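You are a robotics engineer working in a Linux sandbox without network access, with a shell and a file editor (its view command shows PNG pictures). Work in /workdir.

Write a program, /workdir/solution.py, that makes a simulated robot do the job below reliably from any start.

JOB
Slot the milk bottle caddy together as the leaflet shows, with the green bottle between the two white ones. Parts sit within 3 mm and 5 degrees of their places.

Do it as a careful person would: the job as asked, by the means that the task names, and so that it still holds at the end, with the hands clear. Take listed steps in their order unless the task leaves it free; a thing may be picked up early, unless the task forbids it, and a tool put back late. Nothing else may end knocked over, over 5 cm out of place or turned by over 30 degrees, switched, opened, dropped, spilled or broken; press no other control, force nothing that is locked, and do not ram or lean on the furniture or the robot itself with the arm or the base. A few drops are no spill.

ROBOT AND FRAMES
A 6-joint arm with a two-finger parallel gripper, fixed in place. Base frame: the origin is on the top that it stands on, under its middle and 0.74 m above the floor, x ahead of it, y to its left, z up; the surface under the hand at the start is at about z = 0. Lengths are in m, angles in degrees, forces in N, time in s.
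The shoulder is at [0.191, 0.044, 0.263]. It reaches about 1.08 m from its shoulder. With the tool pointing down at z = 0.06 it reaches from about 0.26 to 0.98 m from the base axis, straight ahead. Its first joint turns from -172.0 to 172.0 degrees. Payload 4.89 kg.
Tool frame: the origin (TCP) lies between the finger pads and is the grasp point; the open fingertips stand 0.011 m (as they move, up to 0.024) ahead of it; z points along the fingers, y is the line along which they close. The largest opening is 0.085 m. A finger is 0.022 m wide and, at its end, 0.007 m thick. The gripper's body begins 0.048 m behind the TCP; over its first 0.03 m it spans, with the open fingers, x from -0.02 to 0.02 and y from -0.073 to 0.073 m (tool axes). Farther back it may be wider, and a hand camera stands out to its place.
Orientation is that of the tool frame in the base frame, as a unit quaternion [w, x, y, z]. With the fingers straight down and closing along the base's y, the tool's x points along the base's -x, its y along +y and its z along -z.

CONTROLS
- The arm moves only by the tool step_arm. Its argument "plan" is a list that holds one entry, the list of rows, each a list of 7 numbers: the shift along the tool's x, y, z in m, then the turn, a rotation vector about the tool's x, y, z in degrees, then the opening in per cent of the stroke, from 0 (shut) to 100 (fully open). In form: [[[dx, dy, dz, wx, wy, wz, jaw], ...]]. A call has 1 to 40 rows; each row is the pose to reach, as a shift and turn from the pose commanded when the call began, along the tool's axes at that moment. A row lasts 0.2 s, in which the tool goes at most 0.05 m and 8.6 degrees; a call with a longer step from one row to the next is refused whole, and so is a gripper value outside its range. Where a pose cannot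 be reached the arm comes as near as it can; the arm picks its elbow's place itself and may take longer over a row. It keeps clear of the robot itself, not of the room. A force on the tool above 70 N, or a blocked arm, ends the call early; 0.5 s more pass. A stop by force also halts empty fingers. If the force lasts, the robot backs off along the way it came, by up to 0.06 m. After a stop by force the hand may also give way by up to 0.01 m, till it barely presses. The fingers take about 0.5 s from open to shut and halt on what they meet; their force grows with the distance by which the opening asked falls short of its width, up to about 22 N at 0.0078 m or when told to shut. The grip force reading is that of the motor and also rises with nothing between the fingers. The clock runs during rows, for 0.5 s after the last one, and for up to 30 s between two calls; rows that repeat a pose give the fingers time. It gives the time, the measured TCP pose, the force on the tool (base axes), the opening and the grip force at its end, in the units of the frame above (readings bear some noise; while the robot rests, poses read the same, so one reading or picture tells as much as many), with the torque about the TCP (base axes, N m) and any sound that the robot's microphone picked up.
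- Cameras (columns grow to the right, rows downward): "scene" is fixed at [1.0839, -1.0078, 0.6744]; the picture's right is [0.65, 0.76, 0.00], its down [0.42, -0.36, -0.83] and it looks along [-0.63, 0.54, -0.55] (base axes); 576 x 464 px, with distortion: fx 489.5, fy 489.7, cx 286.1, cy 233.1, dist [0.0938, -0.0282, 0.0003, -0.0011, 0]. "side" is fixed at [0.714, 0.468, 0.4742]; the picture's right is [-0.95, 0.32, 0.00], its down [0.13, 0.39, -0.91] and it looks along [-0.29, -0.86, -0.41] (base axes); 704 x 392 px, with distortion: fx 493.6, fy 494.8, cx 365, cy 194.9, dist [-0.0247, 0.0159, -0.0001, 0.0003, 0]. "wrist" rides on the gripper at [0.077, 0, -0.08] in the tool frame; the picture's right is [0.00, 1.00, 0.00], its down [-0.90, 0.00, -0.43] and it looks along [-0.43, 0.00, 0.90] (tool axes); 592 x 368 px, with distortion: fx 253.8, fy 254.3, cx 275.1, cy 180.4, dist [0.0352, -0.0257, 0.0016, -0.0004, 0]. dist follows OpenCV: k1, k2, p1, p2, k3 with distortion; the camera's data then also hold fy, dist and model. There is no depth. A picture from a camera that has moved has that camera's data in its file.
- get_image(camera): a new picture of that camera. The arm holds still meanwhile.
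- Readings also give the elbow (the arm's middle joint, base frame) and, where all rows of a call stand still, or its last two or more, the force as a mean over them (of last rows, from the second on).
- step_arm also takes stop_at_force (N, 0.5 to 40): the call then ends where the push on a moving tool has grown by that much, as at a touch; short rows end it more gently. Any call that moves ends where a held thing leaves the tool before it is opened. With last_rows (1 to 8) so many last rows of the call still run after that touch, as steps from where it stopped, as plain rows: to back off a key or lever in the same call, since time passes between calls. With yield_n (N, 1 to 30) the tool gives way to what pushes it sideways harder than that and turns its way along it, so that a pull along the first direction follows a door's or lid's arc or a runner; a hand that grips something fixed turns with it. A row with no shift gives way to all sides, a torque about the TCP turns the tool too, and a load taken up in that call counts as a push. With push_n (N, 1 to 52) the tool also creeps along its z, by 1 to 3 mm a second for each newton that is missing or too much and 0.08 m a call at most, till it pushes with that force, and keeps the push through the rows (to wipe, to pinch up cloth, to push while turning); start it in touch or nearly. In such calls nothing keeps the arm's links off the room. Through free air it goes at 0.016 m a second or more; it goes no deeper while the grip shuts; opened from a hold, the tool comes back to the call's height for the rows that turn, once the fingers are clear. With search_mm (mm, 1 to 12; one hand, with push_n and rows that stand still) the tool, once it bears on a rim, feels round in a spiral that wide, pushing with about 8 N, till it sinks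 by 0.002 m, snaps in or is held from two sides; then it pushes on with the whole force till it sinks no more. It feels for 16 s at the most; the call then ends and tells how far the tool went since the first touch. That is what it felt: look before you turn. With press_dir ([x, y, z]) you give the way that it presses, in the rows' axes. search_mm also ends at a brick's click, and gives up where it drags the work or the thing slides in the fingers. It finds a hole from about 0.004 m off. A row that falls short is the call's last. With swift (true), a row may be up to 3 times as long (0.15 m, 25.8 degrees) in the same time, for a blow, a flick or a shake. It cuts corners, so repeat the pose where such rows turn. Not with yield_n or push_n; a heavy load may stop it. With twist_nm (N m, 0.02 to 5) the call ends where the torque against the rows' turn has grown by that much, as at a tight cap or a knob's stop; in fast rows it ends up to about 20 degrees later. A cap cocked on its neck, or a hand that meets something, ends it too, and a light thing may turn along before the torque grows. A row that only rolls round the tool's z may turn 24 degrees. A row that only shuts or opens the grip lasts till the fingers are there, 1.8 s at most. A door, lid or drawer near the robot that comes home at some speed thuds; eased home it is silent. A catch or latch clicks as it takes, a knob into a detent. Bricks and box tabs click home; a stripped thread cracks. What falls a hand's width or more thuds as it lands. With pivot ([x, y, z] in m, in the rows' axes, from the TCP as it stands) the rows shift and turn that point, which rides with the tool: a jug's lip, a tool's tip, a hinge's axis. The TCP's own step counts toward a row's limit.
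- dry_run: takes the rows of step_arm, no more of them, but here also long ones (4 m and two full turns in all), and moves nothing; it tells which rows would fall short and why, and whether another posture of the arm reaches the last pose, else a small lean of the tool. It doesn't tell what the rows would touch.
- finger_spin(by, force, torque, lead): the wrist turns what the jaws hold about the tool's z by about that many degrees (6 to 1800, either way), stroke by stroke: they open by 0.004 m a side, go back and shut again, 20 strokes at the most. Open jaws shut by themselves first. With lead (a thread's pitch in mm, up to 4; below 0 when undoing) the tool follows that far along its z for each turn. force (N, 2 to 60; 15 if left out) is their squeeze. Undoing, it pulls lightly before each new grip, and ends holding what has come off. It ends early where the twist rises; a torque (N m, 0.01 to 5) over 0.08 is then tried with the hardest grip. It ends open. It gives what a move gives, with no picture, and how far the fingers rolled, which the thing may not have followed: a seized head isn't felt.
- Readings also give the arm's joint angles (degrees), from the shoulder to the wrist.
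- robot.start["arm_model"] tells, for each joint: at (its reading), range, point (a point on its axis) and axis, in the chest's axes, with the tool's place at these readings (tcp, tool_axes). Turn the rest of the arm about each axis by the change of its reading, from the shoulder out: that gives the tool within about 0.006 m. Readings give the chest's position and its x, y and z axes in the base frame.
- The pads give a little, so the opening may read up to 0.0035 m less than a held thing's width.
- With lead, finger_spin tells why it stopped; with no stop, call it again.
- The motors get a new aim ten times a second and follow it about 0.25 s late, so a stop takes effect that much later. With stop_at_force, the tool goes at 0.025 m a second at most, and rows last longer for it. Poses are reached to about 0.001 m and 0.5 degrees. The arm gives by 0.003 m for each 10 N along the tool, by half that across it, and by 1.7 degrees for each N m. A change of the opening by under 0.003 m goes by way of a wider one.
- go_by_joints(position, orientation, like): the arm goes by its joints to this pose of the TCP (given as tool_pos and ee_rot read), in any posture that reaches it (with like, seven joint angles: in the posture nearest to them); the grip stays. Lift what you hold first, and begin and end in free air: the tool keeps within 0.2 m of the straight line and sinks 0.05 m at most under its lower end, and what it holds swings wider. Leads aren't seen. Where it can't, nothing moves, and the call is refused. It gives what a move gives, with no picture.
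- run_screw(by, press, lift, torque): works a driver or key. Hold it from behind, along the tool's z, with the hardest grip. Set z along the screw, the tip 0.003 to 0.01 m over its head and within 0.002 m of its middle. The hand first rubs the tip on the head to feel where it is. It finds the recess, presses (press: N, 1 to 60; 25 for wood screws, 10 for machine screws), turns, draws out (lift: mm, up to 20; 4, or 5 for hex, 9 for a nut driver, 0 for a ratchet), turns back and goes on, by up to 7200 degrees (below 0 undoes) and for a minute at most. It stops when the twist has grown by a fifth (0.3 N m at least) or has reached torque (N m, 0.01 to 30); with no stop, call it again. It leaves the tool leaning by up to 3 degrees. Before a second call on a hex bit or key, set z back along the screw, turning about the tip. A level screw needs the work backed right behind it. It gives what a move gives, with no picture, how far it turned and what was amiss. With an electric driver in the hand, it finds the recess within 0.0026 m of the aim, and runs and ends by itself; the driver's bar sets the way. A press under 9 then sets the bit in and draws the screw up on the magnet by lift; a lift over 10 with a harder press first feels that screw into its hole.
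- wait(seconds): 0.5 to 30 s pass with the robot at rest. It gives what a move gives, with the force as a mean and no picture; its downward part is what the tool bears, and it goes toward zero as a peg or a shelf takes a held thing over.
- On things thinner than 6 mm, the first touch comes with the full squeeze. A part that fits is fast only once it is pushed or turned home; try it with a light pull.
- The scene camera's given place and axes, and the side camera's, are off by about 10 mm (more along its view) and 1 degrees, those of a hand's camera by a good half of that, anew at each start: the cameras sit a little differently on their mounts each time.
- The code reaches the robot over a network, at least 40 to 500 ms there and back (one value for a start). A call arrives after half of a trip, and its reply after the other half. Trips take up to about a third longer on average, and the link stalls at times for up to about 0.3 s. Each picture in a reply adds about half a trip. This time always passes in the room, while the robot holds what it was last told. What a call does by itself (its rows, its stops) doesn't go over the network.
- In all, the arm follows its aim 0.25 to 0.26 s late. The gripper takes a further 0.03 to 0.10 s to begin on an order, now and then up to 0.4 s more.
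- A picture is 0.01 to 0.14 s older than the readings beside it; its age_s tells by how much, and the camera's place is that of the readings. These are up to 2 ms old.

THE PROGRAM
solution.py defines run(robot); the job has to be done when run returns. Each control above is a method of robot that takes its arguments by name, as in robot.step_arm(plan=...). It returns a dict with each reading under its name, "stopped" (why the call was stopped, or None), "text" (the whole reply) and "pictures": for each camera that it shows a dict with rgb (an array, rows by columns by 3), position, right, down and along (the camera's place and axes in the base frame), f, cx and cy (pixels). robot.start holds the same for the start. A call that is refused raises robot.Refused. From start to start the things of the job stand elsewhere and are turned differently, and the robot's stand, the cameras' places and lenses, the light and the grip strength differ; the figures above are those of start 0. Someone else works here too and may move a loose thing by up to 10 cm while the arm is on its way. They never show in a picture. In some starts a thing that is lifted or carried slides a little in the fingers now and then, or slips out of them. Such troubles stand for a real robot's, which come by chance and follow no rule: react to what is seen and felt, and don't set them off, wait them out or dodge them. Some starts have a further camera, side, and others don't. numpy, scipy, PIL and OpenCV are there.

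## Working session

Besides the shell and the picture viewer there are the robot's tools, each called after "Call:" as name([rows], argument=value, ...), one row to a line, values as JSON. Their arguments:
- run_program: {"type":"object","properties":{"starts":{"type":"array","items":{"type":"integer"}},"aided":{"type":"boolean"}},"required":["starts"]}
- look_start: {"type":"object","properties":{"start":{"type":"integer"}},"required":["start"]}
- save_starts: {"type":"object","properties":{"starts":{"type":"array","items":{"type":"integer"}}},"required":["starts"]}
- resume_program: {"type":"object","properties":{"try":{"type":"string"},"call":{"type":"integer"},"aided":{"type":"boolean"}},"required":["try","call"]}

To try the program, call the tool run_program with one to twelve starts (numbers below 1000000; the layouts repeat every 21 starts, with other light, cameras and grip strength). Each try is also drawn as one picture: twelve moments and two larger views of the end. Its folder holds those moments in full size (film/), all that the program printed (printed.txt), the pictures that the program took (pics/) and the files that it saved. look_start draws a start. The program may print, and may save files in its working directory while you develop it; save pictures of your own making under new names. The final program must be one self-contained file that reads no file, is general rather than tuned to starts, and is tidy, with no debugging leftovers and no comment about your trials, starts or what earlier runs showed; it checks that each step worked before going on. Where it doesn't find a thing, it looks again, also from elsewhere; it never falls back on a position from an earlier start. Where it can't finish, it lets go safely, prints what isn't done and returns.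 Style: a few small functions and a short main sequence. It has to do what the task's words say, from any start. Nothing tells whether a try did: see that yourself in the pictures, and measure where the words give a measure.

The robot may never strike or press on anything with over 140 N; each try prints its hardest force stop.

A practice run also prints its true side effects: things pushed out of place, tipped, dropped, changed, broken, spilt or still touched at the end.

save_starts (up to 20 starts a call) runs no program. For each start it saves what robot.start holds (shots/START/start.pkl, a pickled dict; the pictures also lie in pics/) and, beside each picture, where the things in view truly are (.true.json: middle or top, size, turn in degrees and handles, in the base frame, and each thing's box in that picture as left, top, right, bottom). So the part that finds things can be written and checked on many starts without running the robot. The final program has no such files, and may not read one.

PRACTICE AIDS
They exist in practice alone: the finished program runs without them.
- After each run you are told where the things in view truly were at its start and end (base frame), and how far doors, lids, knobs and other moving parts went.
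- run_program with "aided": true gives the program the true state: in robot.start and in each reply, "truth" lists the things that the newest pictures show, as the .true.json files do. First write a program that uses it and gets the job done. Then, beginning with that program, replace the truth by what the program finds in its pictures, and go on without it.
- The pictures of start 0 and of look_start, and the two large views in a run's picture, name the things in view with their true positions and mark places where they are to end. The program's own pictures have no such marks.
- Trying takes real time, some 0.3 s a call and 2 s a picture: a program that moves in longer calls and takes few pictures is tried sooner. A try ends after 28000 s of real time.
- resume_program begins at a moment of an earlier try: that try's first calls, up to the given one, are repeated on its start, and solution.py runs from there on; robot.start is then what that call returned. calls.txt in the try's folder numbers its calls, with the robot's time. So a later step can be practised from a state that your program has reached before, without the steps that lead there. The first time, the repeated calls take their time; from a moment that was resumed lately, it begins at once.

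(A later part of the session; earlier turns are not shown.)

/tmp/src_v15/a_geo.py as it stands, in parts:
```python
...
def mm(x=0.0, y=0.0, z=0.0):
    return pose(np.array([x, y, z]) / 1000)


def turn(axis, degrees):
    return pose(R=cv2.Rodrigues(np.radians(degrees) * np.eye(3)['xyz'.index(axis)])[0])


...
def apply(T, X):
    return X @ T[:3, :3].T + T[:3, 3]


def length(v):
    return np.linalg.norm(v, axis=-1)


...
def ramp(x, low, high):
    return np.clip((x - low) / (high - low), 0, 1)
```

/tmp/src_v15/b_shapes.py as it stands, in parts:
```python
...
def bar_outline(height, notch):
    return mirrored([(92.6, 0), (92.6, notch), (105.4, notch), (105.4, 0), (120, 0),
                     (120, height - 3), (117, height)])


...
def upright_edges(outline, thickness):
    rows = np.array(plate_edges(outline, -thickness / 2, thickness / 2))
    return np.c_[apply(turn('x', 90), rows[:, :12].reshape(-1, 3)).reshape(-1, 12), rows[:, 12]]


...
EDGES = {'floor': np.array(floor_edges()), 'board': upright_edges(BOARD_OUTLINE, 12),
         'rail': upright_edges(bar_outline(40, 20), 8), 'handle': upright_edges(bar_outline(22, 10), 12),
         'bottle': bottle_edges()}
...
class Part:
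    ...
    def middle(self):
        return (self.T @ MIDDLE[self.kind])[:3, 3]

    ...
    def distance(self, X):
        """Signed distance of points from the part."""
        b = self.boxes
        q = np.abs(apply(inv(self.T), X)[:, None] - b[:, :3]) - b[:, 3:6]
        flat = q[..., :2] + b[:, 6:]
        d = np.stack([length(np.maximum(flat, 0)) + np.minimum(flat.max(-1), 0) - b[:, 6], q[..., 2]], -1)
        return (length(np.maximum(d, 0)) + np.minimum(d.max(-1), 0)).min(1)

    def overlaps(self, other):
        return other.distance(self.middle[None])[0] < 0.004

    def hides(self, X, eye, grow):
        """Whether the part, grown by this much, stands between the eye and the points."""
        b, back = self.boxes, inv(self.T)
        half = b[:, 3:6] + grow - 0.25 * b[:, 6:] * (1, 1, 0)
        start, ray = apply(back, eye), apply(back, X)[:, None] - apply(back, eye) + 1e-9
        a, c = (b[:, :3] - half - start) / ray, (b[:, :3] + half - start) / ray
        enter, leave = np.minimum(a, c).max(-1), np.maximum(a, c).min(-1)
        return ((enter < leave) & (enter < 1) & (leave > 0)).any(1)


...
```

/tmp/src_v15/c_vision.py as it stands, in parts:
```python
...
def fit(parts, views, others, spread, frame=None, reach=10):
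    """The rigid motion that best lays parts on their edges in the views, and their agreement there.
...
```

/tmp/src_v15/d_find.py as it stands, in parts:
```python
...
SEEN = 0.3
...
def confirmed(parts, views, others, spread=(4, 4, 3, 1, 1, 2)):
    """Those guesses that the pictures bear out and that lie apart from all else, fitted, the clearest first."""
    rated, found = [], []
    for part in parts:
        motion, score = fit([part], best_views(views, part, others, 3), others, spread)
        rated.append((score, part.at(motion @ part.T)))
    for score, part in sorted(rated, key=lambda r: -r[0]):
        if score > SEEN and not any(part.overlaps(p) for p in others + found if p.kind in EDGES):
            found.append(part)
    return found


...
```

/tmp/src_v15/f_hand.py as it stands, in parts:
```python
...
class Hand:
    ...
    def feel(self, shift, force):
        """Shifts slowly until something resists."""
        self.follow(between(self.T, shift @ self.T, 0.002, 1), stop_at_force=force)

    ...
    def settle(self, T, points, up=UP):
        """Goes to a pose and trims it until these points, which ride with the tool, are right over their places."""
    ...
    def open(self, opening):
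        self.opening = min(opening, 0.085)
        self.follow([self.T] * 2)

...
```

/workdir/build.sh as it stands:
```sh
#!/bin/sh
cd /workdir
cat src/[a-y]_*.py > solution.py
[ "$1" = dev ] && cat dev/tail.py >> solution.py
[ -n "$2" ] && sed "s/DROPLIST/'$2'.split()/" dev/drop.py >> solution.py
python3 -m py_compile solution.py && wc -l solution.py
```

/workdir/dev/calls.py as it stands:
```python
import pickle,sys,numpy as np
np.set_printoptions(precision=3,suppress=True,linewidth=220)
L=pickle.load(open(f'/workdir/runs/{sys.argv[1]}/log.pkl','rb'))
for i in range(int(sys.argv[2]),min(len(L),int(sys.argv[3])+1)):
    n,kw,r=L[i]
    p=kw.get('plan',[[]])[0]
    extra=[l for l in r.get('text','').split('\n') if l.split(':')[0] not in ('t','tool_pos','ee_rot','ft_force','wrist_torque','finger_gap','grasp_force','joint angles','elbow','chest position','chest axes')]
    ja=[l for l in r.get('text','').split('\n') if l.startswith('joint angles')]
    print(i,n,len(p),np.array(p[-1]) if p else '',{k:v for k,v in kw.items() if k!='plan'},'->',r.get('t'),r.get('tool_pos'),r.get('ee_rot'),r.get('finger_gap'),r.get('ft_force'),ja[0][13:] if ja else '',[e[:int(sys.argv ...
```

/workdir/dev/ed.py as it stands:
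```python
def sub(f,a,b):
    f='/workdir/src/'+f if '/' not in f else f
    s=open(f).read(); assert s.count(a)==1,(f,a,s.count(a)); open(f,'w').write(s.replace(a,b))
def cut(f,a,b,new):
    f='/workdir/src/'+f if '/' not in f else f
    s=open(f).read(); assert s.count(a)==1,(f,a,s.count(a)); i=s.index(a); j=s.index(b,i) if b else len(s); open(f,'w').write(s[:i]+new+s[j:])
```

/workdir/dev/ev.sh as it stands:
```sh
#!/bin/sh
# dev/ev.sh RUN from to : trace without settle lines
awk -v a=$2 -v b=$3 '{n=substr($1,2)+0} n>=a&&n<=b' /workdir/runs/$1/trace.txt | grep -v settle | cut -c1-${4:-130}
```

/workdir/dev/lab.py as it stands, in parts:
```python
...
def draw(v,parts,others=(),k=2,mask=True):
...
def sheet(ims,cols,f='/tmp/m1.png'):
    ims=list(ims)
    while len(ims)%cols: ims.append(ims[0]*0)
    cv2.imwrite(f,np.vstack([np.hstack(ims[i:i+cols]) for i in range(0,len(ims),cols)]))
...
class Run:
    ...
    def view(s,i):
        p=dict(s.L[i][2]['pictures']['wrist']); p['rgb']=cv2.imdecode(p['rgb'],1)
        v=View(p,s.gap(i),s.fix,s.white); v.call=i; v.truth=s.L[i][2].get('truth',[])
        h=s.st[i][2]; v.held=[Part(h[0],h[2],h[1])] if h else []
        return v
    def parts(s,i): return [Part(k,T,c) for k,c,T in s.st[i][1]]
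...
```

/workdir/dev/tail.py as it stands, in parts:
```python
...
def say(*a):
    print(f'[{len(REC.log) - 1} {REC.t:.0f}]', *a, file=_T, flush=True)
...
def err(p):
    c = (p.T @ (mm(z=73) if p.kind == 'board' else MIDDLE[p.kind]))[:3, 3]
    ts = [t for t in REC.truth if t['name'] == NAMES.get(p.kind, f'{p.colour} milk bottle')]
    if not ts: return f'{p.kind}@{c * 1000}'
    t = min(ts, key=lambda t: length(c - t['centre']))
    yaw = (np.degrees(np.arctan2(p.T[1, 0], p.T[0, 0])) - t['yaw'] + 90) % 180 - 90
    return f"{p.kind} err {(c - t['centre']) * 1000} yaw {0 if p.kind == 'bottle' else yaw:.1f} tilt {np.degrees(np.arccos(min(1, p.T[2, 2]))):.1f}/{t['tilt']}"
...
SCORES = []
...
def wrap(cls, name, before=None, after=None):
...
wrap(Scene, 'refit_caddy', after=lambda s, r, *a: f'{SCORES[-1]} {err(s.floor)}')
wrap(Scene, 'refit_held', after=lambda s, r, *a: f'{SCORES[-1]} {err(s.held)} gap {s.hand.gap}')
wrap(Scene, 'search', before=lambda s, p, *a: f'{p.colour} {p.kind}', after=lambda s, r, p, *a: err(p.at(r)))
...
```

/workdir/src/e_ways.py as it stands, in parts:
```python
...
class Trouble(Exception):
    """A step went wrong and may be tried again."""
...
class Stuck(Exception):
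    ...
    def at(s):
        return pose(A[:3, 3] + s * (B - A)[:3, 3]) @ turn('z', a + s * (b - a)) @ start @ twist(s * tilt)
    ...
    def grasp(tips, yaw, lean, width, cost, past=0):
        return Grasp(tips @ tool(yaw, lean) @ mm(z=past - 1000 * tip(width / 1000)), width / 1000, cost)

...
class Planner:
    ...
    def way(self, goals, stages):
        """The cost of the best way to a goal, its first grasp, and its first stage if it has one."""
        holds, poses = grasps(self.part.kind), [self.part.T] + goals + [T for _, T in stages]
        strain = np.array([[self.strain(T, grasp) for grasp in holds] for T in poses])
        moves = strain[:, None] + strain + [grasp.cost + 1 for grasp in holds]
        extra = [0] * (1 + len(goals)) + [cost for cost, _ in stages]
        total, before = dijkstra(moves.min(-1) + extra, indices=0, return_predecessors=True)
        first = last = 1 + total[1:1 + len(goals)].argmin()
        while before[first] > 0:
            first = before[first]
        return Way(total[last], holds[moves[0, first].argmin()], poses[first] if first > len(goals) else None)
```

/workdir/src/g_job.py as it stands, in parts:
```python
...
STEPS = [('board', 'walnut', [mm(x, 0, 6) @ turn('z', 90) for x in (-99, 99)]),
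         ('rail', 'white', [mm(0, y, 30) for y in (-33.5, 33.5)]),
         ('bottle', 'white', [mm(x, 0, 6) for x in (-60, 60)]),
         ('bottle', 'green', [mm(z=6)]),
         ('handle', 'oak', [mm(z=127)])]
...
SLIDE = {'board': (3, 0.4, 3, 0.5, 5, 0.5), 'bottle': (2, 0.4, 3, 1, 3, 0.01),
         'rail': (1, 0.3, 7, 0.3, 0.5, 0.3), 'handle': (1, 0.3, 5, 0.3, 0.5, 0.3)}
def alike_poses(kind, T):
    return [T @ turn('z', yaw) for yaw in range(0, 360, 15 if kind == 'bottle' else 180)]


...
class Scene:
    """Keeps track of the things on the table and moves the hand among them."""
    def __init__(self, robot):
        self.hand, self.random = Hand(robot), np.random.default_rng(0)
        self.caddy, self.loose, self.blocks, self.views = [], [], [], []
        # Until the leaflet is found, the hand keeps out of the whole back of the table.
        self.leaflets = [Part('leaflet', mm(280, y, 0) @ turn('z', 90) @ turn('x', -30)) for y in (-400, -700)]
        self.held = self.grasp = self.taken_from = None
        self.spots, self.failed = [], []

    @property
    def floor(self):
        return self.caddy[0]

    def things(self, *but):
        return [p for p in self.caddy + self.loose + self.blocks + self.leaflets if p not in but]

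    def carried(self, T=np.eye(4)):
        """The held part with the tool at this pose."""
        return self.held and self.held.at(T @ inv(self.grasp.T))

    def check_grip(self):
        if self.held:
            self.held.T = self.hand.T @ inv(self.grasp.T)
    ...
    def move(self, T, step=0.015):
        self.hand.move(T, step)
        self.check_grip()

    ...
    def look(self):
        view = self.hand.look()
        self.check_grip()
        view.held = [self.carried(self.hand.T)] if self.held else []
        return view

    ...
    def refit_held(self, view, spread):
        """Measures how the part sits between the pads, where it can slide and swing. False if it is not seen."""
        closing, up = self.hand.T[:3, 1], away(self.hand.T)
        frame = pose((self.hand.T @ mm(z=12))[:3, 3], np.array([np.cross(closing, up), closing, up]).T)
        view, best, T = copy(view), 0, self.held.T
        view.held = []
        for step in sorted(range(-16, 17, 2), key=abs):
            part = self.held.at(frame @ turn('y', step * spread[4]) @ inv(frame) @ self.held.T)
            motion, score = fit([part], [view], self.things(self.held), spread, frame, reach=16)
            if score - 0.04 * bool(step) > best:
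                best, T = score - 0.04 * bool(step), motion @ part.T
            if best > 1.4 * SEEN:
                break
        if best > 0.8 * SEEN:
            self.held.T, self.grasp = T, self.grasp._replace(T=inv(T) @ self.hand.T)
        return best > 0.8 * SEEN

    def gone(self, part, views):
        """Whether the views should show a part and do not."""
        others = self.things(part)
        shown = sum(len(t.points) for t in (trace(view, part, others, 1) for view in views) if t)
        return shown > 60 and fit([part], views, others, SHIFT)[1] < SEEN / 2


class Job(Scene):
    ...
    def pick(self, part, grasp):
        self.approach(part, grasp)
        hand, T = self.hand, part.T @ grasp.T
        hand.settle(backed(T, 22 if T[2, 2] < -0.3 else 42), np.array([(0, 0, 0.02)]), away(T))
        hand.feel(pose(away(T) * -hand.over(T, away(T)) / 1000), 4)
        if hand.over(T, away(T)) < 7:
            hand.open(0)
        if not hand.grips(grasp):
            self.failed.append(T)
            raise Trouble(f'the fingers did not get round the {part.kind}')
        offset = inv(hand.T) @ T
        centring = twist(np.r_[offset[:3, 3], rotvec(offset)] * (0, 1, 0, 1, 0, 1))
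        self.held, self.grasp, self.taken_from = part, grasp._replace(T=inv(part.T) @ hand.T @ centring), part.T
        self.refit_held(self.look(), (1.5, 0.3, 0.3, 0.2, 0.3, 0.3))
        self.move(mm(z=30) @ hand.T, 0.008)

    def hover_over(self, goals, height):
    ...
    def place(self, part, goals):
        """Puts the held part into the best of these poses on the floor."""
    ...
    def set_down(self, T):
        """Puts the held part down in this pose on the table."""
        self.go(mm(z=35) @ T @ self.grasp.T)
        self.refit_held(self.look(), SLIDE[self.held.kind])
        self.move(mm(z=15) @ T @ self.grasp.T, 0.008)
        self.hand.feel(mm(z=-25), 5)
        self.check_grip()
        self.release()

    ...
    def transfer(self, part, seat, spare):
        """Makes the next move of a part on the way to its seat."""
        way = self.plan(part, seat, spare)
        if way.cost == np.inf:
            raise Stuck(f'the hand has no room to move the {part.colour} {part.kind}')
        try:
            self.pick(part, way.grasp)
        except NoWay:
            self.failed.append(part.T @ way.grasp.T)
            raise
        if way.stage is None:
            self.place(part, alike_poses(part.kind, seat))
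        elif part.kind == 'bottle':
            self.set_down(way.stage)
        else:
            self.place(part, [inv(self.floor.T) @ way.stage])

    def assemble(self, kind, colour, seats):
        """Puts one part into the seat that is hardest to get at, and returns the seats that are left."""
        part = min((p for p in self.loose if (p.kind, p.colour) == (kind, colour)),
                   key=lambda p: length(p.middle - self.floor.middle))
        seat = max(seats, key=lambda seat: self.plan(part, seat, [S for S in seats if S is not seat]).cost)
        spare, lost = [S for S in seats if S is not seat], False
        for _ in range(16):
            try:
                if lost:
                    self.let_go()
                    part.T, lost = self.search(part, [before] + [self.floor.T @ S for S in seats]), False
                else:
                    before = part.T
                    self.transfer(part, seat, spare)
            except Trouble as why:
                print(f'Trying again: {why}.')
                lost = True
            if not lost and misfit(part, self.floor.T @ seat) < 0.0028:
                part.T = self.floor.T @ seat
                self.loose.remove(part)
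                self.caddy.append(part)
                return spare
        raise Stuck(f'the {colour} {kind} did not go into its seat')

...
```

View /tmp/m1.png

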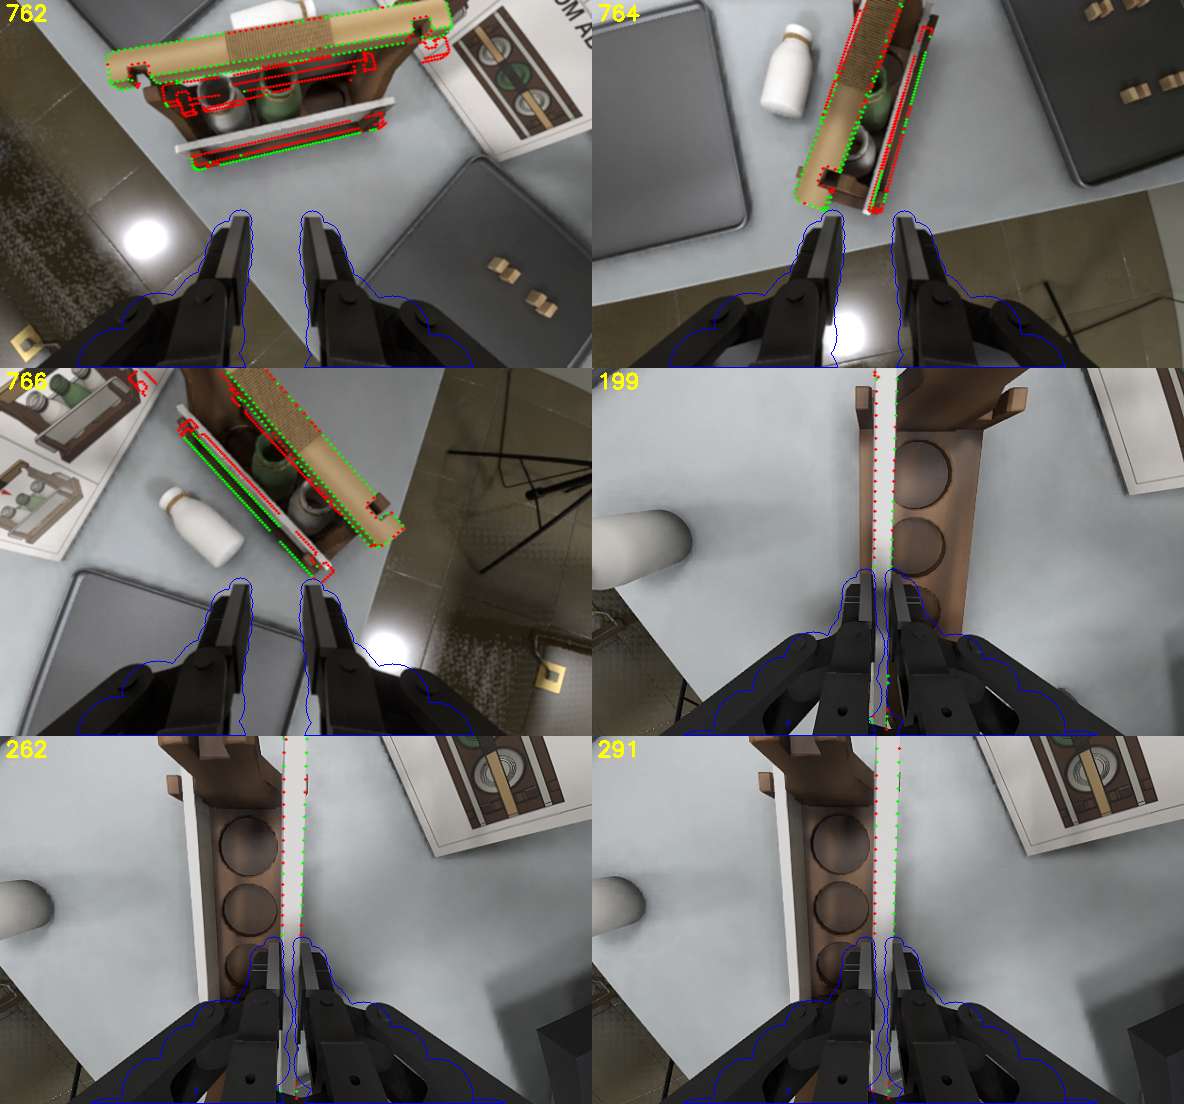

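```bash
cd /workdir && cat > /tmp/a.py <<'E'
exec(open('/workdir/dev/lab.py').read())
NAMES = {'rail': 'caddy side rail', 'handle': 'caddy handle'}
cases=[]
for d in sorted(glob.glob('/workdir/runs/01[23]_*')):
    R=Run(d.split('/')[-1])
    for f in R.fits:
        k=f[1][0][0]
        if k in NAMES and len(f[2])==1 and f[6]==16 and f[4][2]>1:
            v=R.view(f[2][0]); v.held=[]
            p=Part(k,f[1][0][2],f[1][0][1]); ts=[t for t in v.truth if t['name']==NAMES[k]]
            if ts: cases.append((k,v,p,[Part(a,T,c) for a,c,T in f[3]],f[4],f[5],min(ts,key=lambda t:length(p.middle-t['centre']))))
for add in (0,.3,.5,.7):
    EDGES['rail']=upright_edges(bar_outline(40,20),8+add); EDGES['handle']=upright_edges(bar_outline(22,10),12+add)
    for kind in NAMES:
        o=[]
        for k,v,p,oth,sp,fr,t in cases:
            if k==kind:
                m,s=fit([p],[v],oth,sp,fr,16); o.append((s,(apply(m,p.middle)-t['centre'])[2]*1000))
        o=np.array(o); print(add,kind,len(o),'score',np.percentile(o[:,0],[0,10,50]),'dz',np.percentile(o[:,1],[0,10,50,90,100]))
E
OMP_NUM_THREADS=1 python3 /tmp/a.py
```

```text
0 rail 65 score [0.26 0.3  0.4 ] dz [-1.61  0.88  3.14  6.06  8.99]
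0 handle 26 score [0.28 0.28 0.31] dz [-1.94 -0.55  1.09  3.11  4.5 ]
0.3 rail 65 score [0.25 0.31 0.4 ] dz [-3.47 -1.75  0.5   3.11  6.39]
0.3 handle 26 score [0.27 0.28 0.31] dz [-3.47 -2.2  -0.41  1.41  2.69]
0.5 rail 65 score [0.24 0.31 0.4 ] dz [-5.35 -3.28 -1.17  1.55  4.75]
0.5 handle 26 score [0.24 0.27 0.31] dz [-4.68 -3.15 -1.59  0.98  1.79]
0.7 rail 65 score [0.25 0.3  0.4 ] dz [-7.11 -4.71 -2.9   0.18  7.55]
0.7 handle 26 score [0.25 0.27 0.31] dz [-4.97 -4.   -2.68  0.09  3.71]
```

```bash
cd /workdir && python3 - <<'E'
exec(open('dev/ed.py').read())
sub('b_shapes.py',"bar_outline(40, 20), 8)","bar_outline(40, 20), 8.3)")
sub('b_shapes.py',"bar_outline(22, 10), 12)","bar_outline(22, 10), 12.2)")
sub('b_shapes.py',"""        return other.distance(self.middle[None])[0] < 0.004
""","""        return other.distance(self.middle[None])[0] < 0.004
""")
cut('b_shapes.py',"    def overlaps(self","    def hides(",'''    def overlaps(self, others):
        """Whether more of the part is inside the others than their joints account for."""
        balls = self.balls
        depth = np.min([balls[:, 3]] + [p.distance(balls[:, :3]) for p in others], axis=0)
        return (1 - ramp(depth / balls[:, 3], -1, 1)).mean() > 0.17

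''')
sub('d_find.py',"not any(part.overlaps(p) for p in others + found if p.kind in EDGES)","not part.overlaps([p for p in others + found if p.kind in EDGES])")
cut('g_job.py',"        view, best, T = copy(view)","    def gone(",'''        view, best, T = copy(view), 0, self.held.T
        view.held = []
        for swing in sorted(range(-60, 61, 6), key=abs) if self.held.kind == 'bottle' else [0]:
            part = self.held.at(frame @ turn('y', swing) @ inv(frame) @ self.held.T)
            motion, score = fit([part], [view], self.things(self.held), spread, frame, reach=16)
            if score > best + 0.04 * bool(swing):
                best, T = score, motion @ part.T
            if best > 1.4 * SEEN:
                break
        if best > SEEN:
            self.held.T, self.grasp = T, self.grasp._replace(T=inv(T) @ self.hand.T)
        return best > SEEN / 2

''')
sub('g_job.py',"""        self.refit_held(self.look(), (1.5, 0.3, 0.3, 0.2, 0.3, 0.3))
        self.move(mm(z=30) @ hand.T, 0.008)
""","""        if part.kind == 'bottle' and part.lying:
            self.move(mm(z=90) @ hand.T, 0.008)
            self.refit_held(self.look(), SLIDE['bottle'])
        else:
            self.refit_held(self.look(), (1.5, 0.3, 0.3, 0.2, 0.3, 0.3))
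            self.move(mm(z=30) @ hand.T, 0.008)
""")
sub('b_shapes.py',"""    @property
    def balls(self):""","""    @property
    def lying(self):
        return self.T[2, 2] < 0.7

    @property
    def balls(self):""")
sub('e_ways.py',"""        extra = [0] *""","""        if self.part.kind == 'bottle' and self.part.lying:
            moves[0, 1:1 + len(goals)] = np.inf
        extra = [0] *""")
cut('g_job.py',"        try:\n            self.pick(part, way.grasp)","    def assemble(",'''        self.failed.append(part.T @ way.grasp.T)
        self.pick(part, way.grasp)
        if way.stage is None:
            self.place(part, alike_poses(part.kind, seat))
        elif part.kind == 'bottle':
            self.set_down(way.stage)
        else:
            self.place(part, [inv(self.floor.T) @ way.stage])

''')
E
grep -n "failed" src/*.py
```

```text
src/e_ways.py:152:    """Rates ways to move a part among the other things, shunning poses of the tool that have failed."""
src/e_ways.py:154:    def __init__(self, part, others, failed):
src/e_ways.py:155:        self.part, self.others, self.failed, self.rated = part, others, failed, {}
src/e_ways.py:165:            failures = sum(length((T - F)[:3, 3]) < 0.015 and length(rotvec(inv(F) @ T)) < 0.15 for F in self.failed)
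src/g_job.py:47:        self.spots, self.failed = [], []
src/g_job.py:245:        return Planner(part, self.things(part), self.failed).way(goals, self.stages(part, spare))
src/g_job.py:273:            self.failed.append(T)
src/g_job.py:288:            planner = Planner(self.held, self.things(self.held), self.failed)
src/g_job.py:318:        self.failed.append(T)
src/g_job.py:388:        self.failed.append(part.T @ way.grasp.T)
```

```bash
cd /workdir && python3 - <<'E'
exec(open('dev/ed.py').read())
cut('g_job.py',"        self.failed.append(part.T @ way.grasp.T)\n        self.pick","    def assemble(",'''        tried = part.T @ way.grasp.T
        try:
            self.pick(part, way.grasp)
            if way.stage is None:
                self.place(part, alike_poses(part.kind, seat))
            elif part.kind == 'bottle':
                self.set_down(way.stage)
            else:
                self.place(part, [inv(self.floor.T) @ way.stage])
        except Trouble:
            self.failed.append(tried)
            raise

''')
sub('g_job.py',"""            self.failed.append(T)
            raise Trouble(f'the fingers""","""            raise Trouble(f'the fingers""")
sub('g_job.py',"""        self.move(mm(z=15) @ T @ self.grasp.T, 0.008)
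        self.hand.feel(mm(z=-25), 5)
""","""        self.hand.settle(mm(z=20) @ T @ self.grasp.T, np.zeros((1, 3)))
        self.hand.feel(mm(z=-30), 5)
""")
s=open('dev/tail.py').read()
s=s.replace("""wrap(Scene, 'refit_held', after=lambda s, r, *a: f'{SCORES[-1]} {err(s.held)} gap {s.hand.gap}')""","""_rh = Scene.refit_held
def _r(s, *a):
    n = len(SCORES); r = _rh(s, *a)
    say('refit_held ->', max(SCORES[n:]), err(s.held), 'n', len(SCORES) - n)
    return r
Scene.refit_held = _r""")
open('dev/tail.py','w').write(s)
E
cat > /tmp/a.py <<'E'
exec(open('/workdir/dev/lab.py').read())
P=[Part('floor',np.eye(4),'walnut')]+[Part(k,S,c) for k,c,ss in STEPS for S in ss]
for p in P:
    o=[q for q in P if q is not p]; b=p.balls; d=np.min([b[:,3]]+[q.distance(b[:,:3]) for q in o],axis=0)
    print(p.kind,(1-ramp(d/b[:,3],-1,1)).mean().round(3))
R=Run('016_start9')
for f in R.fits:
    if f[0]==766 and f[8]>.3:
        p=Part(f[1][0][0],f[7]@f[1][0][2],'oak'); print(round(f[8],2),p.overlaps([Part(k,T,c) for k,c,T in f[3] if k in EDGES]),end='; ')
E
OMP_NUM_THREADS=1 python3 /tmp/a.py; ./build.sh dev "rail rail bottle bottle handle"
```

```text
floor 0.304
board 0.127
board 0.127
rail 0.05
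rail 0.05
bottle 0.04
bottle 0.04
bottle 0.04
handle 0.1
0.46 False; 0.39 True; 0.69 True; 0.38 True; 0.61 True; 0.64 True; 0.33 True; 0.33 True; 0.43 True; 0.49 True; 1375 solution.py
```

Call:
run_program(starts=[9,19,0,14], aided=true)

```text
start 9: the program ran to its end; ended at 1007 s after 575 calls; force stops 0; side effects: none; picture: runs/017_start9/film.png
truly, at the start (base frame, m): caddy floor middle [0.438, -0.421, 0.009], turned -28.0 degrees; caddy end board middle [0.336, -0.799, 0.01], turned 91.0 degrees; caddy side rail middle [0.419, -0.089, 0.024], turned -174.0 degrees; caddy end board middle [0.333, -0.671, 0.01], turned 91.0 degrees; caddy side rail middle [0.413, -0.029, 0.024], turned -174.0 degrees; caddy handle middle [0.457, -0.15, 0.015], turned 170.0 degrees; white milk bottle middle [0.489, -0.646, 0.054], turned -179.0 degrees; green milk bottle middle [0.472, -0.817, 0.054], turned -165.0 degrees; white milk bottle middle [0.491, -0.731, 0.054], turned -179.0 degrees; caddy rail tray middle [0.419, -0.069, 0.009], turned 96.0 degrees
truly, at the end (base frame, m): caddy floor middle [0.438, -0.422, 0.009], turned -29.0 degrees; caddy end board middle [0.352, -0.374, 0.079], turned 61.0 degrees; caddy side rail middle [0.454, -0.392, 0.05], turned 151.0 degrees; caddy end board middle [0.525, -0.469, 0.079], turned 61.0 degrees; caddy side rail middle [0.422, -0.451, 0.05], turned 151.0 degrees; caddy handle middle [0.439, -0.422, 0.138], turned -29.0 degrees; white milk bottle middle [0.491, -0.45, 0.056], turned -72.0 degrees; green milk bottle middle [0.438, -0.422, 0.056], turned -161.0 degrees; white milk bottle middle [0.385, -0.393, 0.056], turned 72.0 degrees; caddy board tray middle [0.396, -0.733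, 0.007], turned 91.0 degrees; caddy leaflet middle [0.148, -0.385, 0.133], turned 81.0 degrees
Trying again: the rail slipped out of the fingers.
Trying again: the rail slipped out of the fingers.
Trying again: the rail is not where it was.
Trying again: stopped in row 7: the held thing left the tool; the commanded pose is now the measured one.
Trying again: the bottle slipped out of the fingers.
Trying again: a bottle nearby has been moved.
Trying again: the handle slipped out of the fingers.
The caddy is together.
calls 576 t 1007 cpu 126

start 19: the program ran to its end; ended at 920 s after 576 calls; force stops 0; side effects: none; picture: runs/017_start19/film.png
truly, at the start (base frame, m): caddy floor middle [0.345, -0.371, 0.009], turned 30.0 degrees; caddy end board middle [0.305, -0.894, 0.01], turned 93.0 degrees; caddy side rail middle [0.338, -0.105, 0.024], turned -180.0 degrees; caddy end board middle [0.298, -0.767, 0.01], turned 93.0 degrees; caddy side rail middle [0.338, -0.045, 0.024], turned -180.0 degrees; caddy handle middle [0.322, -0.079, 0.015], turned -1.0 degrees; white milk bottle middle [0.373, -0.556, 0.05], turned -13.0 degrees; green milk bottle middle [0.462, -0.907, 0.054], turned -177.0 degrees; white milk bottle middle [0.445, -0.753, 0.054], turned -116.0 degrees; caddy rail tray middle [0.338, -0.085, 0.009], turned 90.0 degrees
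truly, at the end (base frame, m): caddy floor middle [0.347, -0.372, 0.009], turned 30.0 degrees; caddy end board middle [0.432, -0.321, 0.079], turned -59.0 degrees; caddy side rail middle [0.363, -0.401, 0.05], turned 31.0 degrees; caddy end board middle [0.261, -0.422, 0.079], turned 121.0 degrees; caddy side rail middle [0.329, -0.343, 0.05], turned 30.0 degrees; caddy handle middle [0.347, -0.372, 0.138], turned 30.0 degrees; white milk bottle middle [0.295, -0.403, 0.056], turned -50.0 degrees; green milk bottle middle [0.347, -0.373, 0.056], turned -163.0 degrees; white milk bottle middle [0.397, -0.341, 0.056], turned -48.0 degrees; caddy leaflet middle [0.077, -0.578, 0.133], turned 91.0 degrees; caddy board tray middle [0.363, -0.827, 0.007], turned 93.0 degrees
Trying again: stopped in row 4: the held thing left the tool; the commanded pose is now the measured one.
Trying again: the rail slipped out of the fingers.
Trying again: the rail slipped out of the fingers.
Trying again: the bottle slipped out of the fingers.
Trying again: the bottle slipped out of the fingers.
Trying again: the handle slipped out of the fingers.
The caddy is together.
calls 577 t 920 cpu 104

start 0: the program ran to its end; ended at 138 s after 61 calls; force stops 0; side effects: none; picture: runs/017_start0/film.png
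truly, at the start (base frame, m): caddy floor middle [0.384, -0.414, 0.009], turned -154.0 degrees; caddy end board middle [0.348, -0.824, 0.01], turned 97.0 degrees; caddy side rail middle [0.394, -0.074, 0.024], turned -178.0 degrees; caddy end board middle [0.333, -0.697, 0.01], turned 97.0 degrees; caddy side rail middle [0.397, -0.015, 0.024], turned -178.0 degrees; caddy handle middle [0.386, -0.137, 0.015], turned -180.0 degrees; white milk bottle middle [0.485, -0.657, 0.054], turned -173.0 degrees; green milk bottle middle [0.507, -0.839, 0.054], turned 164.0 degrees; white milk bottle middle [0.495, -0.742, 0.054], turned -173.0 degrees; caddy leaflet middle [0.176, -0.439, 0.143], turned 98.0 degrees; caddy board tray middle [0.403, -0.757, 0.007], turned 98.0 degrees
truly, at the end (base frame, m): caddy floor middle [0.384, -0.414, 0.009], turned -154.0 degrees; caddy end board middle [0.348, -0.824, 0.01], turned 97.0 degrees; caddy side rail middle [0.394, -0.074, 0.024], turned -178.0 degrees; caddy end board middle [0.333, -0.697, 0.01], turned 97.0 degrees; caddy side rail middle [0.397, -0.015, 0.024], turned -178.0 degrees; caddy handle middle [0.386, -0.137, 0.015], turned -180.0 degrees; white milk bottle middle [0.485, -0.657, 0.054], turned -173.0 degrees; green milk bottle middle [0.507, -0.839, 0.054], turned 164.0 degrees; white milk bottle middle [0.495, -0.742, 0.054], turned -173.0 degrees; caddy board tray middle [0.403, -0.757, 0.007], turned 98.0 degrees
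Not finished: the camera cannot be brought into place. Still loose: walnut board, walnut board, white rail, white rail, white bottle, white bottle, green bottle, oak handle
calls 62 t 138 cpu 21

start 14: the program ran to its end; ended at 709 s after 441 calls; force stops 0; side effects: none; picture: runs/017_start14/film.png
truly, at the start (base frame, m): caddy floor middle [0.409, -0.453, 0.009], turned -132.0 degrees; caddy end board middle [0.36, -0.841, 0.01], turned 103.0 degrees; caddy side rail middle [0.383, -0.146, 0.024], turned 179.0 degrees; caddy end board middle [0.332, -0.716, 0.01], turned 103.0 degrees; caddy side rail middle [0.384, -0.086, 0.024], turned 179.0 degrees; caddy handle middle [0.415, -0.113, 0.015], turned -179.0 degrees; white milk bottle middle [0.488, -0.649, 0.054], turned 165.0 degrees; green milk bottle middle [0.517, -0.827, 0.054], turned -167.0 degrees; white milk bottle middle [0.48, -0.761, 0.054], turned 129.0 degrees; caddy leaflet middle [0.082, -0.444, 0.133], turned 91.0 degrees; caddy board tray middle [0.405, -0.765, 0.007], turned 103.0 degrees; caddy rail tray middle [0.383, -0.126, 0.009], turned 89.0 degrees
truly, at the end (base frame, m): caddy floor middle [0.409, -0.453, 0.009], turned -132.0 degrees; caddy end board middle [0.476, -0.379, 0.079], turned -42.0 degrees; caddy side rail middle [0.435, -0.475, 0.05], turned -132.0 degrees; caddy end board middle [0.343, -0.526, 0.079], turned -42.0 degrees; caddy side rail middle [0.384, -0.431, 0.05], turned -132.0 degrees; caddy handle middle [0.438, -0.112, 0.019], turned 152.0 degrees; white milk bottle middle [0.369, -0.496, 0.056], turned 168.0 degrees; green milk bottle middle [0.409, -0.452, 0.056], turned -164.0 degrees; white milk bottle middle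 [0.45, -0.408, 0.056], turned 133.0 degrees; caddy board tray middle [0.405, -0.765, 0.007], turned 103.0 degrees
Trying again: the rail slipped out of the fingers.
Trying again: the rail slipped out of the fingers.
Trying again: the bottle slipped out of the fingers.
Trying again: the bottle slipped out of the fingers.
Trying again: the handle slipped out of the fingers.
STUCK the hand has no room to move the oak handle
Not finished: not seen in its seat: white rail. Still loose: nothing
calls 442 t 709 cpu 85
```

```bash
cd /workdir && cut -c1-250 runs/017_start0/trace.txt; python3 dev/calls.py 017_start0 24 62 1 | grep step_arm | cut -c1-200; dev/ev.sh 017_start14 415 445
```

```text
[25 42] measure_camera -> True fix [  4.    5.4 -10. ] leaflets 1
[25 42] survey -> ['floor[ 330.7 -441.7    9. ]', 'board[ 361.4 -822.9    9.4]', 'board[ 346.5 -695.9   10.6]', 'rail[397.7 -16.   24. ]', 'rail[394.8 -75.   23.9]', 'bottle[ 496.1 -742.3   53.9]', 'bottle[ 485.8 -658.1   53.9]', 'bottle[ 507.9 -839.
[29 63] feel left [-1.5 -0.2 -0.6] r [ 0.  -0.1 -0. ] gap 0.0003
[52 116] feel left [-0.1  0.3  0.8] r [-0.2 -0.   0.1] gap 0.0003
[59 130] let_go 
24 step_arm 18 [  0.109  -0.076   0.034 -34.542 -11.905  83.592 100.   ] {} -> 42.0 [0.2569, -0.4405, 0.1722] [0.012, 0.988, -0.088, 0.128] 0.0852 [0.8, -0.3, 0.7]  [-89.7, 7.9, 0.0, 128.3, 139.0, 75.
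26 step_arm 2 [-0.  0.  0. -0.  0.  0.  0.] {} -> 52.5 [0.2569, -0.4404, 0.1722] [0.013, 0.988, -0.088, 0.129] 0.0003 [-0.4, -0.3, 0.2]  [-89.8, 7.9, 0.0, 128.3, 139.1, 75.4, 100.7] ['m', 'j']
27 step_arm 6 [  0.022  -0.024   0.082   2.608 -14.899 -17.902   0.   ] {} -> 55.2 [0.3049, -0.4224, 0.0983] [-0.002, 0.998, 0.067, -0.002] 0.0003 [0.0, 0.6, -0.3]  [-75.7, 20.1, 0.0, 125.0, 144.9, 90
28 step_arm 1 [-0.002  0.002  0.025 -0.209  0.043 -0.141  0.   ] {} -> 56.1 [0.3034, -0.4248, 0.0737] [-0.002, 0.997, 0.071, -0.002] 0.0003 [0.4, 0.0, 0.4]  [-76.0, 23.6, 0.0, 125.4, 148.8, 90.1, 95.9
29 step_arm 33 [-0.065 -0.     0.    -0.     0.    -0.     0.   ] {'stop_at_force': 12} -> 63.4 [0.2375, -0.434, 0.0731] [-0.002, 0.997, 0.071, -0.001] 0.0003 [1.1, 0.1, -0.3]  [-84.3, 21.9, 0.0, 128.
30 step_arm 5 [ 0.06  0.   -0.04 -0.    0.   -0.    0.  ] {} -> 65.1 [0.2991, -0.4252, 0.113] [-0.002, 0.997, 0.071, -0.002] 0.0003 [0.4, 0.0, -0.2]  [-76.5, 18.1, 0.0, 124.5, 142.5, 90.2, 95.4] ['j']
31 step_arm 7 [-0.    -0.001 -0.207 -0.     0.    -0.     0.   ] {} -> 67.3 [0.2967, -0.4242, 0.3221] [-0.001, 0.997, 0.071, -0.002] 0.0003 [0.6, 0.3, 0.3]  [-76.8, -0.6, 0.0, 109.0, 108.3, 90.1, 95.1
32 step_arm 26 [   0.028    0.238   -0.005    7.747    2.163 -147.071    0.   ] {} -> 73.4 [0.3578, -0.6561, 0.3259] [-0.051, 0.214, 0.975, 0.012] 0.0003 [-0.1, 0.9, -0.1]  [-74.8, 34.1, 0.0, 61.9, 92
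33 step_arm 11 [ -0.066  -0.078  -0.011   8.214   2.347 -61.922   0.   ] {} -> 76.3 [0.3865, -0.7545, 0.3303] [-0.072, -0.322, 0.943, -0.027] 0.0003 [0.4, -0.1, 0.1]  [-73.6, 46.8, 0.0, 41.8, 92.1, 98
35 step_arm 5 [-0.135  0.009 -0.021 -0.214 -2.035 -0.903  0.   ] {} -> 78.6 [0.4899, -0.6637, 0.3295] [-0.057, -0.331, 0.942, -0.021] 0.0003 [0.4, 0.0, 0.1]  [-64.7, 42.1, 0.0, 49.6, 93.4, 96.8, -103.
37 step_arm 10 [ -0.014   0.092  -0.01  -10.328  29.157  25.786   0.   ] {} -> 81.7 [0.4426, -0.5828, 0.3389] [-0.314, -0.093, 0.944, -0.031] 0.0003 [0.8, -0.2, -1.2]  [-56.7, 38.6, 0.0, 56.6, 79.4, 1
39 step_arm 6 [ -0.024   0.107  -0.006  -0.813 -28.859   2.215   0.   ] {} -> 84.1 [0.4455, -0.4731, 0.3276] [-0.068, -0.075, 0.995, -0.008] 0.0003 [0.0, 0.6, 0.1]  [-60.5, 18.1, 0.0, 86.0, 101.5, 97.
41 step_arm 9 [-0.005 -0.015  0.008 -8.899 32.63  19.373  0.   ] {} -> 87.3 [0.4511, -0.4881, 0.3213] [-0.345, 0.099, 0.933, 0.039] 0.0003 [-1.0, -0.6, 0.3]  [-54.0, 39.1, 0.0, 55.8, 62.2, 115.5, -34.
43 step_arm 10 [  0.097   0.188   0.075  11.097 -30.992 -23.228   0.   ] {} -> 90.5 [0.3714, -0.2785, 0.3274] [-0.081, -0.114, 0.99, -0.013] 0.0003 [-0.2, 0.2, 0.0]  [-55.2, -7.5, 0.0, 114.2, 103.6, 9
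45 step_arm 7 [-0.162  0.1   -0.023 -3.24   4.374 14.662  0.   ] {} -> 93.0 [0.5077, -0.1446, 0.325] [-0.119, 0.016, 0.993, 0.002] 0.0003 [0.2, -0.1, 0.4]  [-30.9, 4.5, 0.0, 101.2, 93.6, 96.6, -28.5] 
47 step_arm 6 [  0.093   0.149   0.024   4.024   0.184 -16.009   0.   ] {} -> 95.4 [0.4163, 0.0089, 0.3243] [-0.12, -0.129, 0.984, -0.016] 0.0003 [-1.0, -0.6, -0.2]  [-15.6, -11.8, 0.0, 116.4, 92.6, 9
49 step_arm 2 [ 0. -0.  0. -0. -0.  0.  0.] {} -> 97.5 [0.4166, 0.0085, 0.3244] [-0.12, -0.128, 0.984, -0.014] 0.0003 [0.1, -0.7, -0.2]  [-15.8, -11.7, 0.0, 116.2, 92.5, 96.9, -29.9] ['m', 'j']
50 step_arm 21 [  0.128  -0.217   0.065 -18.328  -6.119 111.106   0.   ] {} -> 105.1 [0.3365, -0.2387, 0.29] [-0.027, 0.754, 0.655, 0.033] 0.0003 [-0.4, 0.4, -0.4]  [-64.4, -15.9, 0.0, 125.8, 105.9, 8
51 step_arm 12 [-0.194 -0.076  0.198 -2.496 -4.373 67.109  0.   ] {} -> 108.2 [0.2376, -0.4039, 0.0774] [-0.004, 0.991, 0.13, -0.002] 0.0003 [-0.5, 0.2, -0.8]  [-83.8, 18.8, 0.0, 133.0, 151.3, 90.3, 8
52 step_arm 33 [-0.065 -0.     0.    -0.    -0.    -0.     0.   ] {'stop_at_force': 12} -> 115.5 [0.1747, -0.4203, 0.0782] [-0.002, 0.991, 0.131, -0.002] 0.0003 [1.3, 0.9, 3.3]  [-92.5, 18.1, 0.0, 133
53 step_arm 5 [ 0.06  0.   -0.04  0.   -0.    0.    0.  ] {} -> 117.3 [0.2321, -0.4049, 0.1171] [-0.002, 0.991, 0.132, -0.004] 0.0003 [0.1, 0.9, 0.1]  [-84.4, 12.5, 0.0, 131.8, 144.1, 90.4, 80.4] ['j'
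54 step_arm 7 [-0.002 -0.    -0.203  0.     0.    -0.     0.   ] {} -> 119.5 [0.2314, -0.4044, 0.3198] [-0.002, 0.991, 0.132, -0.003] 0.0003 [0.5, 0.0, -0.8]  [-84.6, -7.1, 0.0, 115.3, 108.0, 90.4, 80
55 step_arm 26 [   0.062    0.266   -0.005   10.452    3.514 -144.609    0.   ] {} -> 125.5 [0.3604, -0.6457, 0.324] [-0.073, 0.173, 0.982, 0.016] 0.0003 [0.6, 1.0, 0.1]  [-73.6, 34.0, 0.0, 62.3, 91.0
56 step_arm 10 [ -0.078  -0.068  -0.013  10.522   3.814 -54.882   0.   ] {} -> 128.2 [0.4098, -0.7372, 0.3248] [-0.105, -0.305, 0.946, -0.035] 0.0003 [0.2, -0.5, 0.3]  [-70.5, 45.8, 0.0, 45.0, 94.5, 1
58 step_arm 5 [ -0.11    0.04   -0.031   1.878  -5.641 -12.037   0.   ] {} -> 130.4 [0.4793, -0.6387, 0.3301] [-0.057, -0.404, 0.913, -0.025] 0.0003 [0.5, -0.6, -0.9]  [-64.7, 36.9, 0.0, 58.5, 98.1, 9
60 step_arm 2 [-0.    -0.     0.    -0.     0.     0.    14.471] {} -> 135.5 [0.4793, -0.6388, 0.3299] [-0.055, -0.404, 0.913, -0.024] 0.0118 [0.2, -0.4, 0.7]  [-64.8, 37.0, 0.0, 58.4, 98.0, 96.4, -11
61 step_arm 6 [ 0.005 -0.    -0.045  0.    -0.     0.    14.471] {} -> 137.5 [0.4796, -0.6373, 0.3755] [-0.056, -0.404, 0.913, -0.024] 0.0118 [0.3, -0.9, 0.0]  [-64.7, 36.5, 0.0, 52.6, 91.7, 96.4, -11
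[419 668] feel left [1.2 1.1 1.5] r [-0.   0.1  0. ] gap 0.0275
[421 669] refit_held -> 0.33 d[ 0.1  0.  -0. ] r0.0 handle err [ 1.8  0.7 -0.6] yaw 0.3 tilt 0.2/0 n 1
[425 676] DROPPED handle
[425 676] let_go 
[427 679] search oak handle
[433 690] search -> handle err [ 1.  -0.1 -0.4] yaw 0.5 tilt 107.1/112
[433 690] plan -> handle cost inf g[0] stage False
[433 690] STUCK the hand has no room to move the oak handle
[433 690] let_go 
[435 696] check 
[439 705] refit_caddy -> 0.44 d[-0.6 -0.2  0.1] r0.1 floor err [1.  0.6 0.3] yaw 0.2 tilt 0.0/0
[439 705] refit -> 0.56 d[ 0.1 -0.  -0.2] r0.4 board err [ 0.9 -0.3 -0. ] yaw 0.2 tilt 0.4/0
[439 705] refit -> 0.46 d[-0.   0.4 -0.6] r0.2 board err [-0.1  0.8 -0.2] yaw 0.2 tilt 0.2/0
[439 705] refit -> 0.49 d[0.7 0.  2.2] r0.2 rail err [0.6 0.3 2.5] yaw 0.2 tilt 0.2/0
[439 705] refit -> 0.36 d[ 0.4 -0.9  2.6] r0.2 rail err [1.4 0.  2.9] yaw 0.2 tilt 0.1/0
[439 705] refit -> 0.45 d[0.1 0.5 0.1] r0.5 bottle err [ 1.  -0.6  0.4] yaw 0.0 tilt 0.5/0
[439 705] refit -> 0.47 d[0.7 0.  1.1] r0.4 bottle err [0.7 0.3 1.4] yaw 0.0 tilt 0.3/0
[439 705] refit -> 0.55 d[-0.4  0.   0.2] r0.6 bottle err [ 0.6 -0.4  0.4] yaw 0.0 tilt 0.5/0
[439 705] check raised Stuck('not seen in its seat: white rail')
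[439 705] let_go 
```

View /workdir/runs/017_start0/film.png

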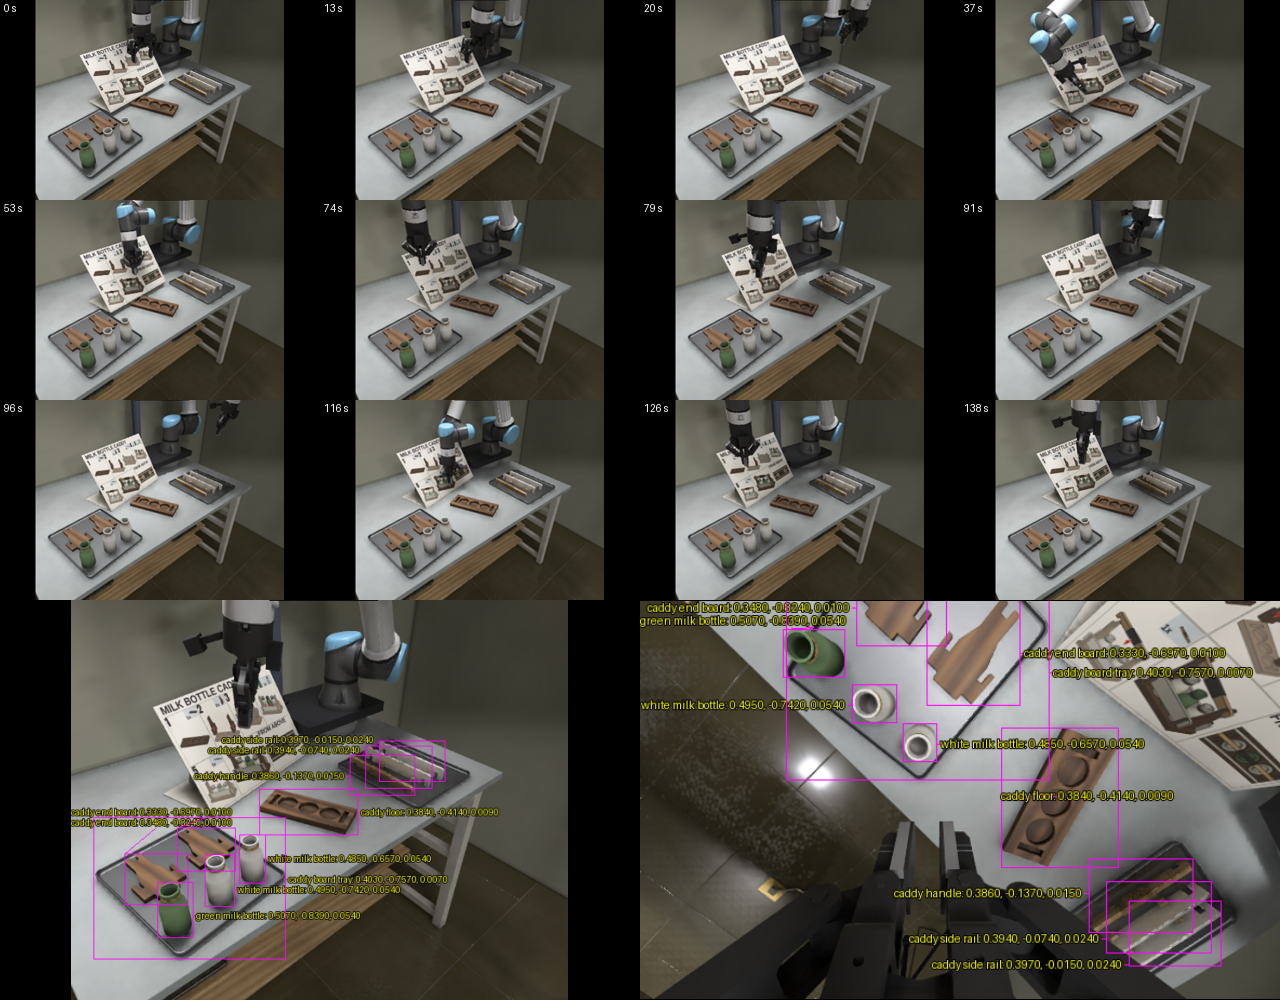

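```bash
cd /workdir && cat > /tmp/a.py <<'E'
exec(open('/workdir/dev/lab.py').read())
R=Run('017_start0')
for f in R.fits:
    if f[1][0][0]=='floor':
        p=Part('floor',f[7]@f[1][0][2],'walnut'); print(f[0],f[2],(p.middle*1000).round(),round(f[8],2),[ (k,(T[:3,3]*1000).round()) for k,c,T in f[3]])
print(sorted(R.st)[:14])
ims=[]
for i in sorted(R.st)[2:5]+sorted(R.st)[8:11]:
    P=[p for p in R.parts(33+1) if p.kind in('floor',)]+[p for p in R.parts(sorted(R.st)[9]) if p.kind=='leaflet']
    ims.append(draw(R.view(i),P,k=1))
sheet(ims,2)
E
OMP_NUM_THREADS=1 python3 /tmp/a.py
```

```text
17 [13, 9, 11] [ 383. -425.   -1.] 0.41 [('leaflet', array([ 296., -427.,    0.]))]
17 [13, 9, 5] [ 331. -453.   -4.] 0.41 [('leaflet', array([ 296., -427.,    0.]))]
17 [13, 11, 9] [ 437. -398.   -1.] 0.21 [('leaflet', array([ 296., -427.,    0.]))]
17 [3, 7, 5] [  475. -1069.    10.] 0.3 [('leaflet', array([ 296., -427.,    0.]))]
17 [3, 7, 5] [  437. -1068.    11.] 0.31 [('leaflet', array([ 296., -427.,    0.]))]
17 [3, 7, 5] [  399. -1068.    11.] 0.32 [('leaflet', array([ 296., -427.,    0.]))]
[3, 5, 7, 9, 11, 13, 15, 17, 19, 21, 23, 25, 34, 36]
```

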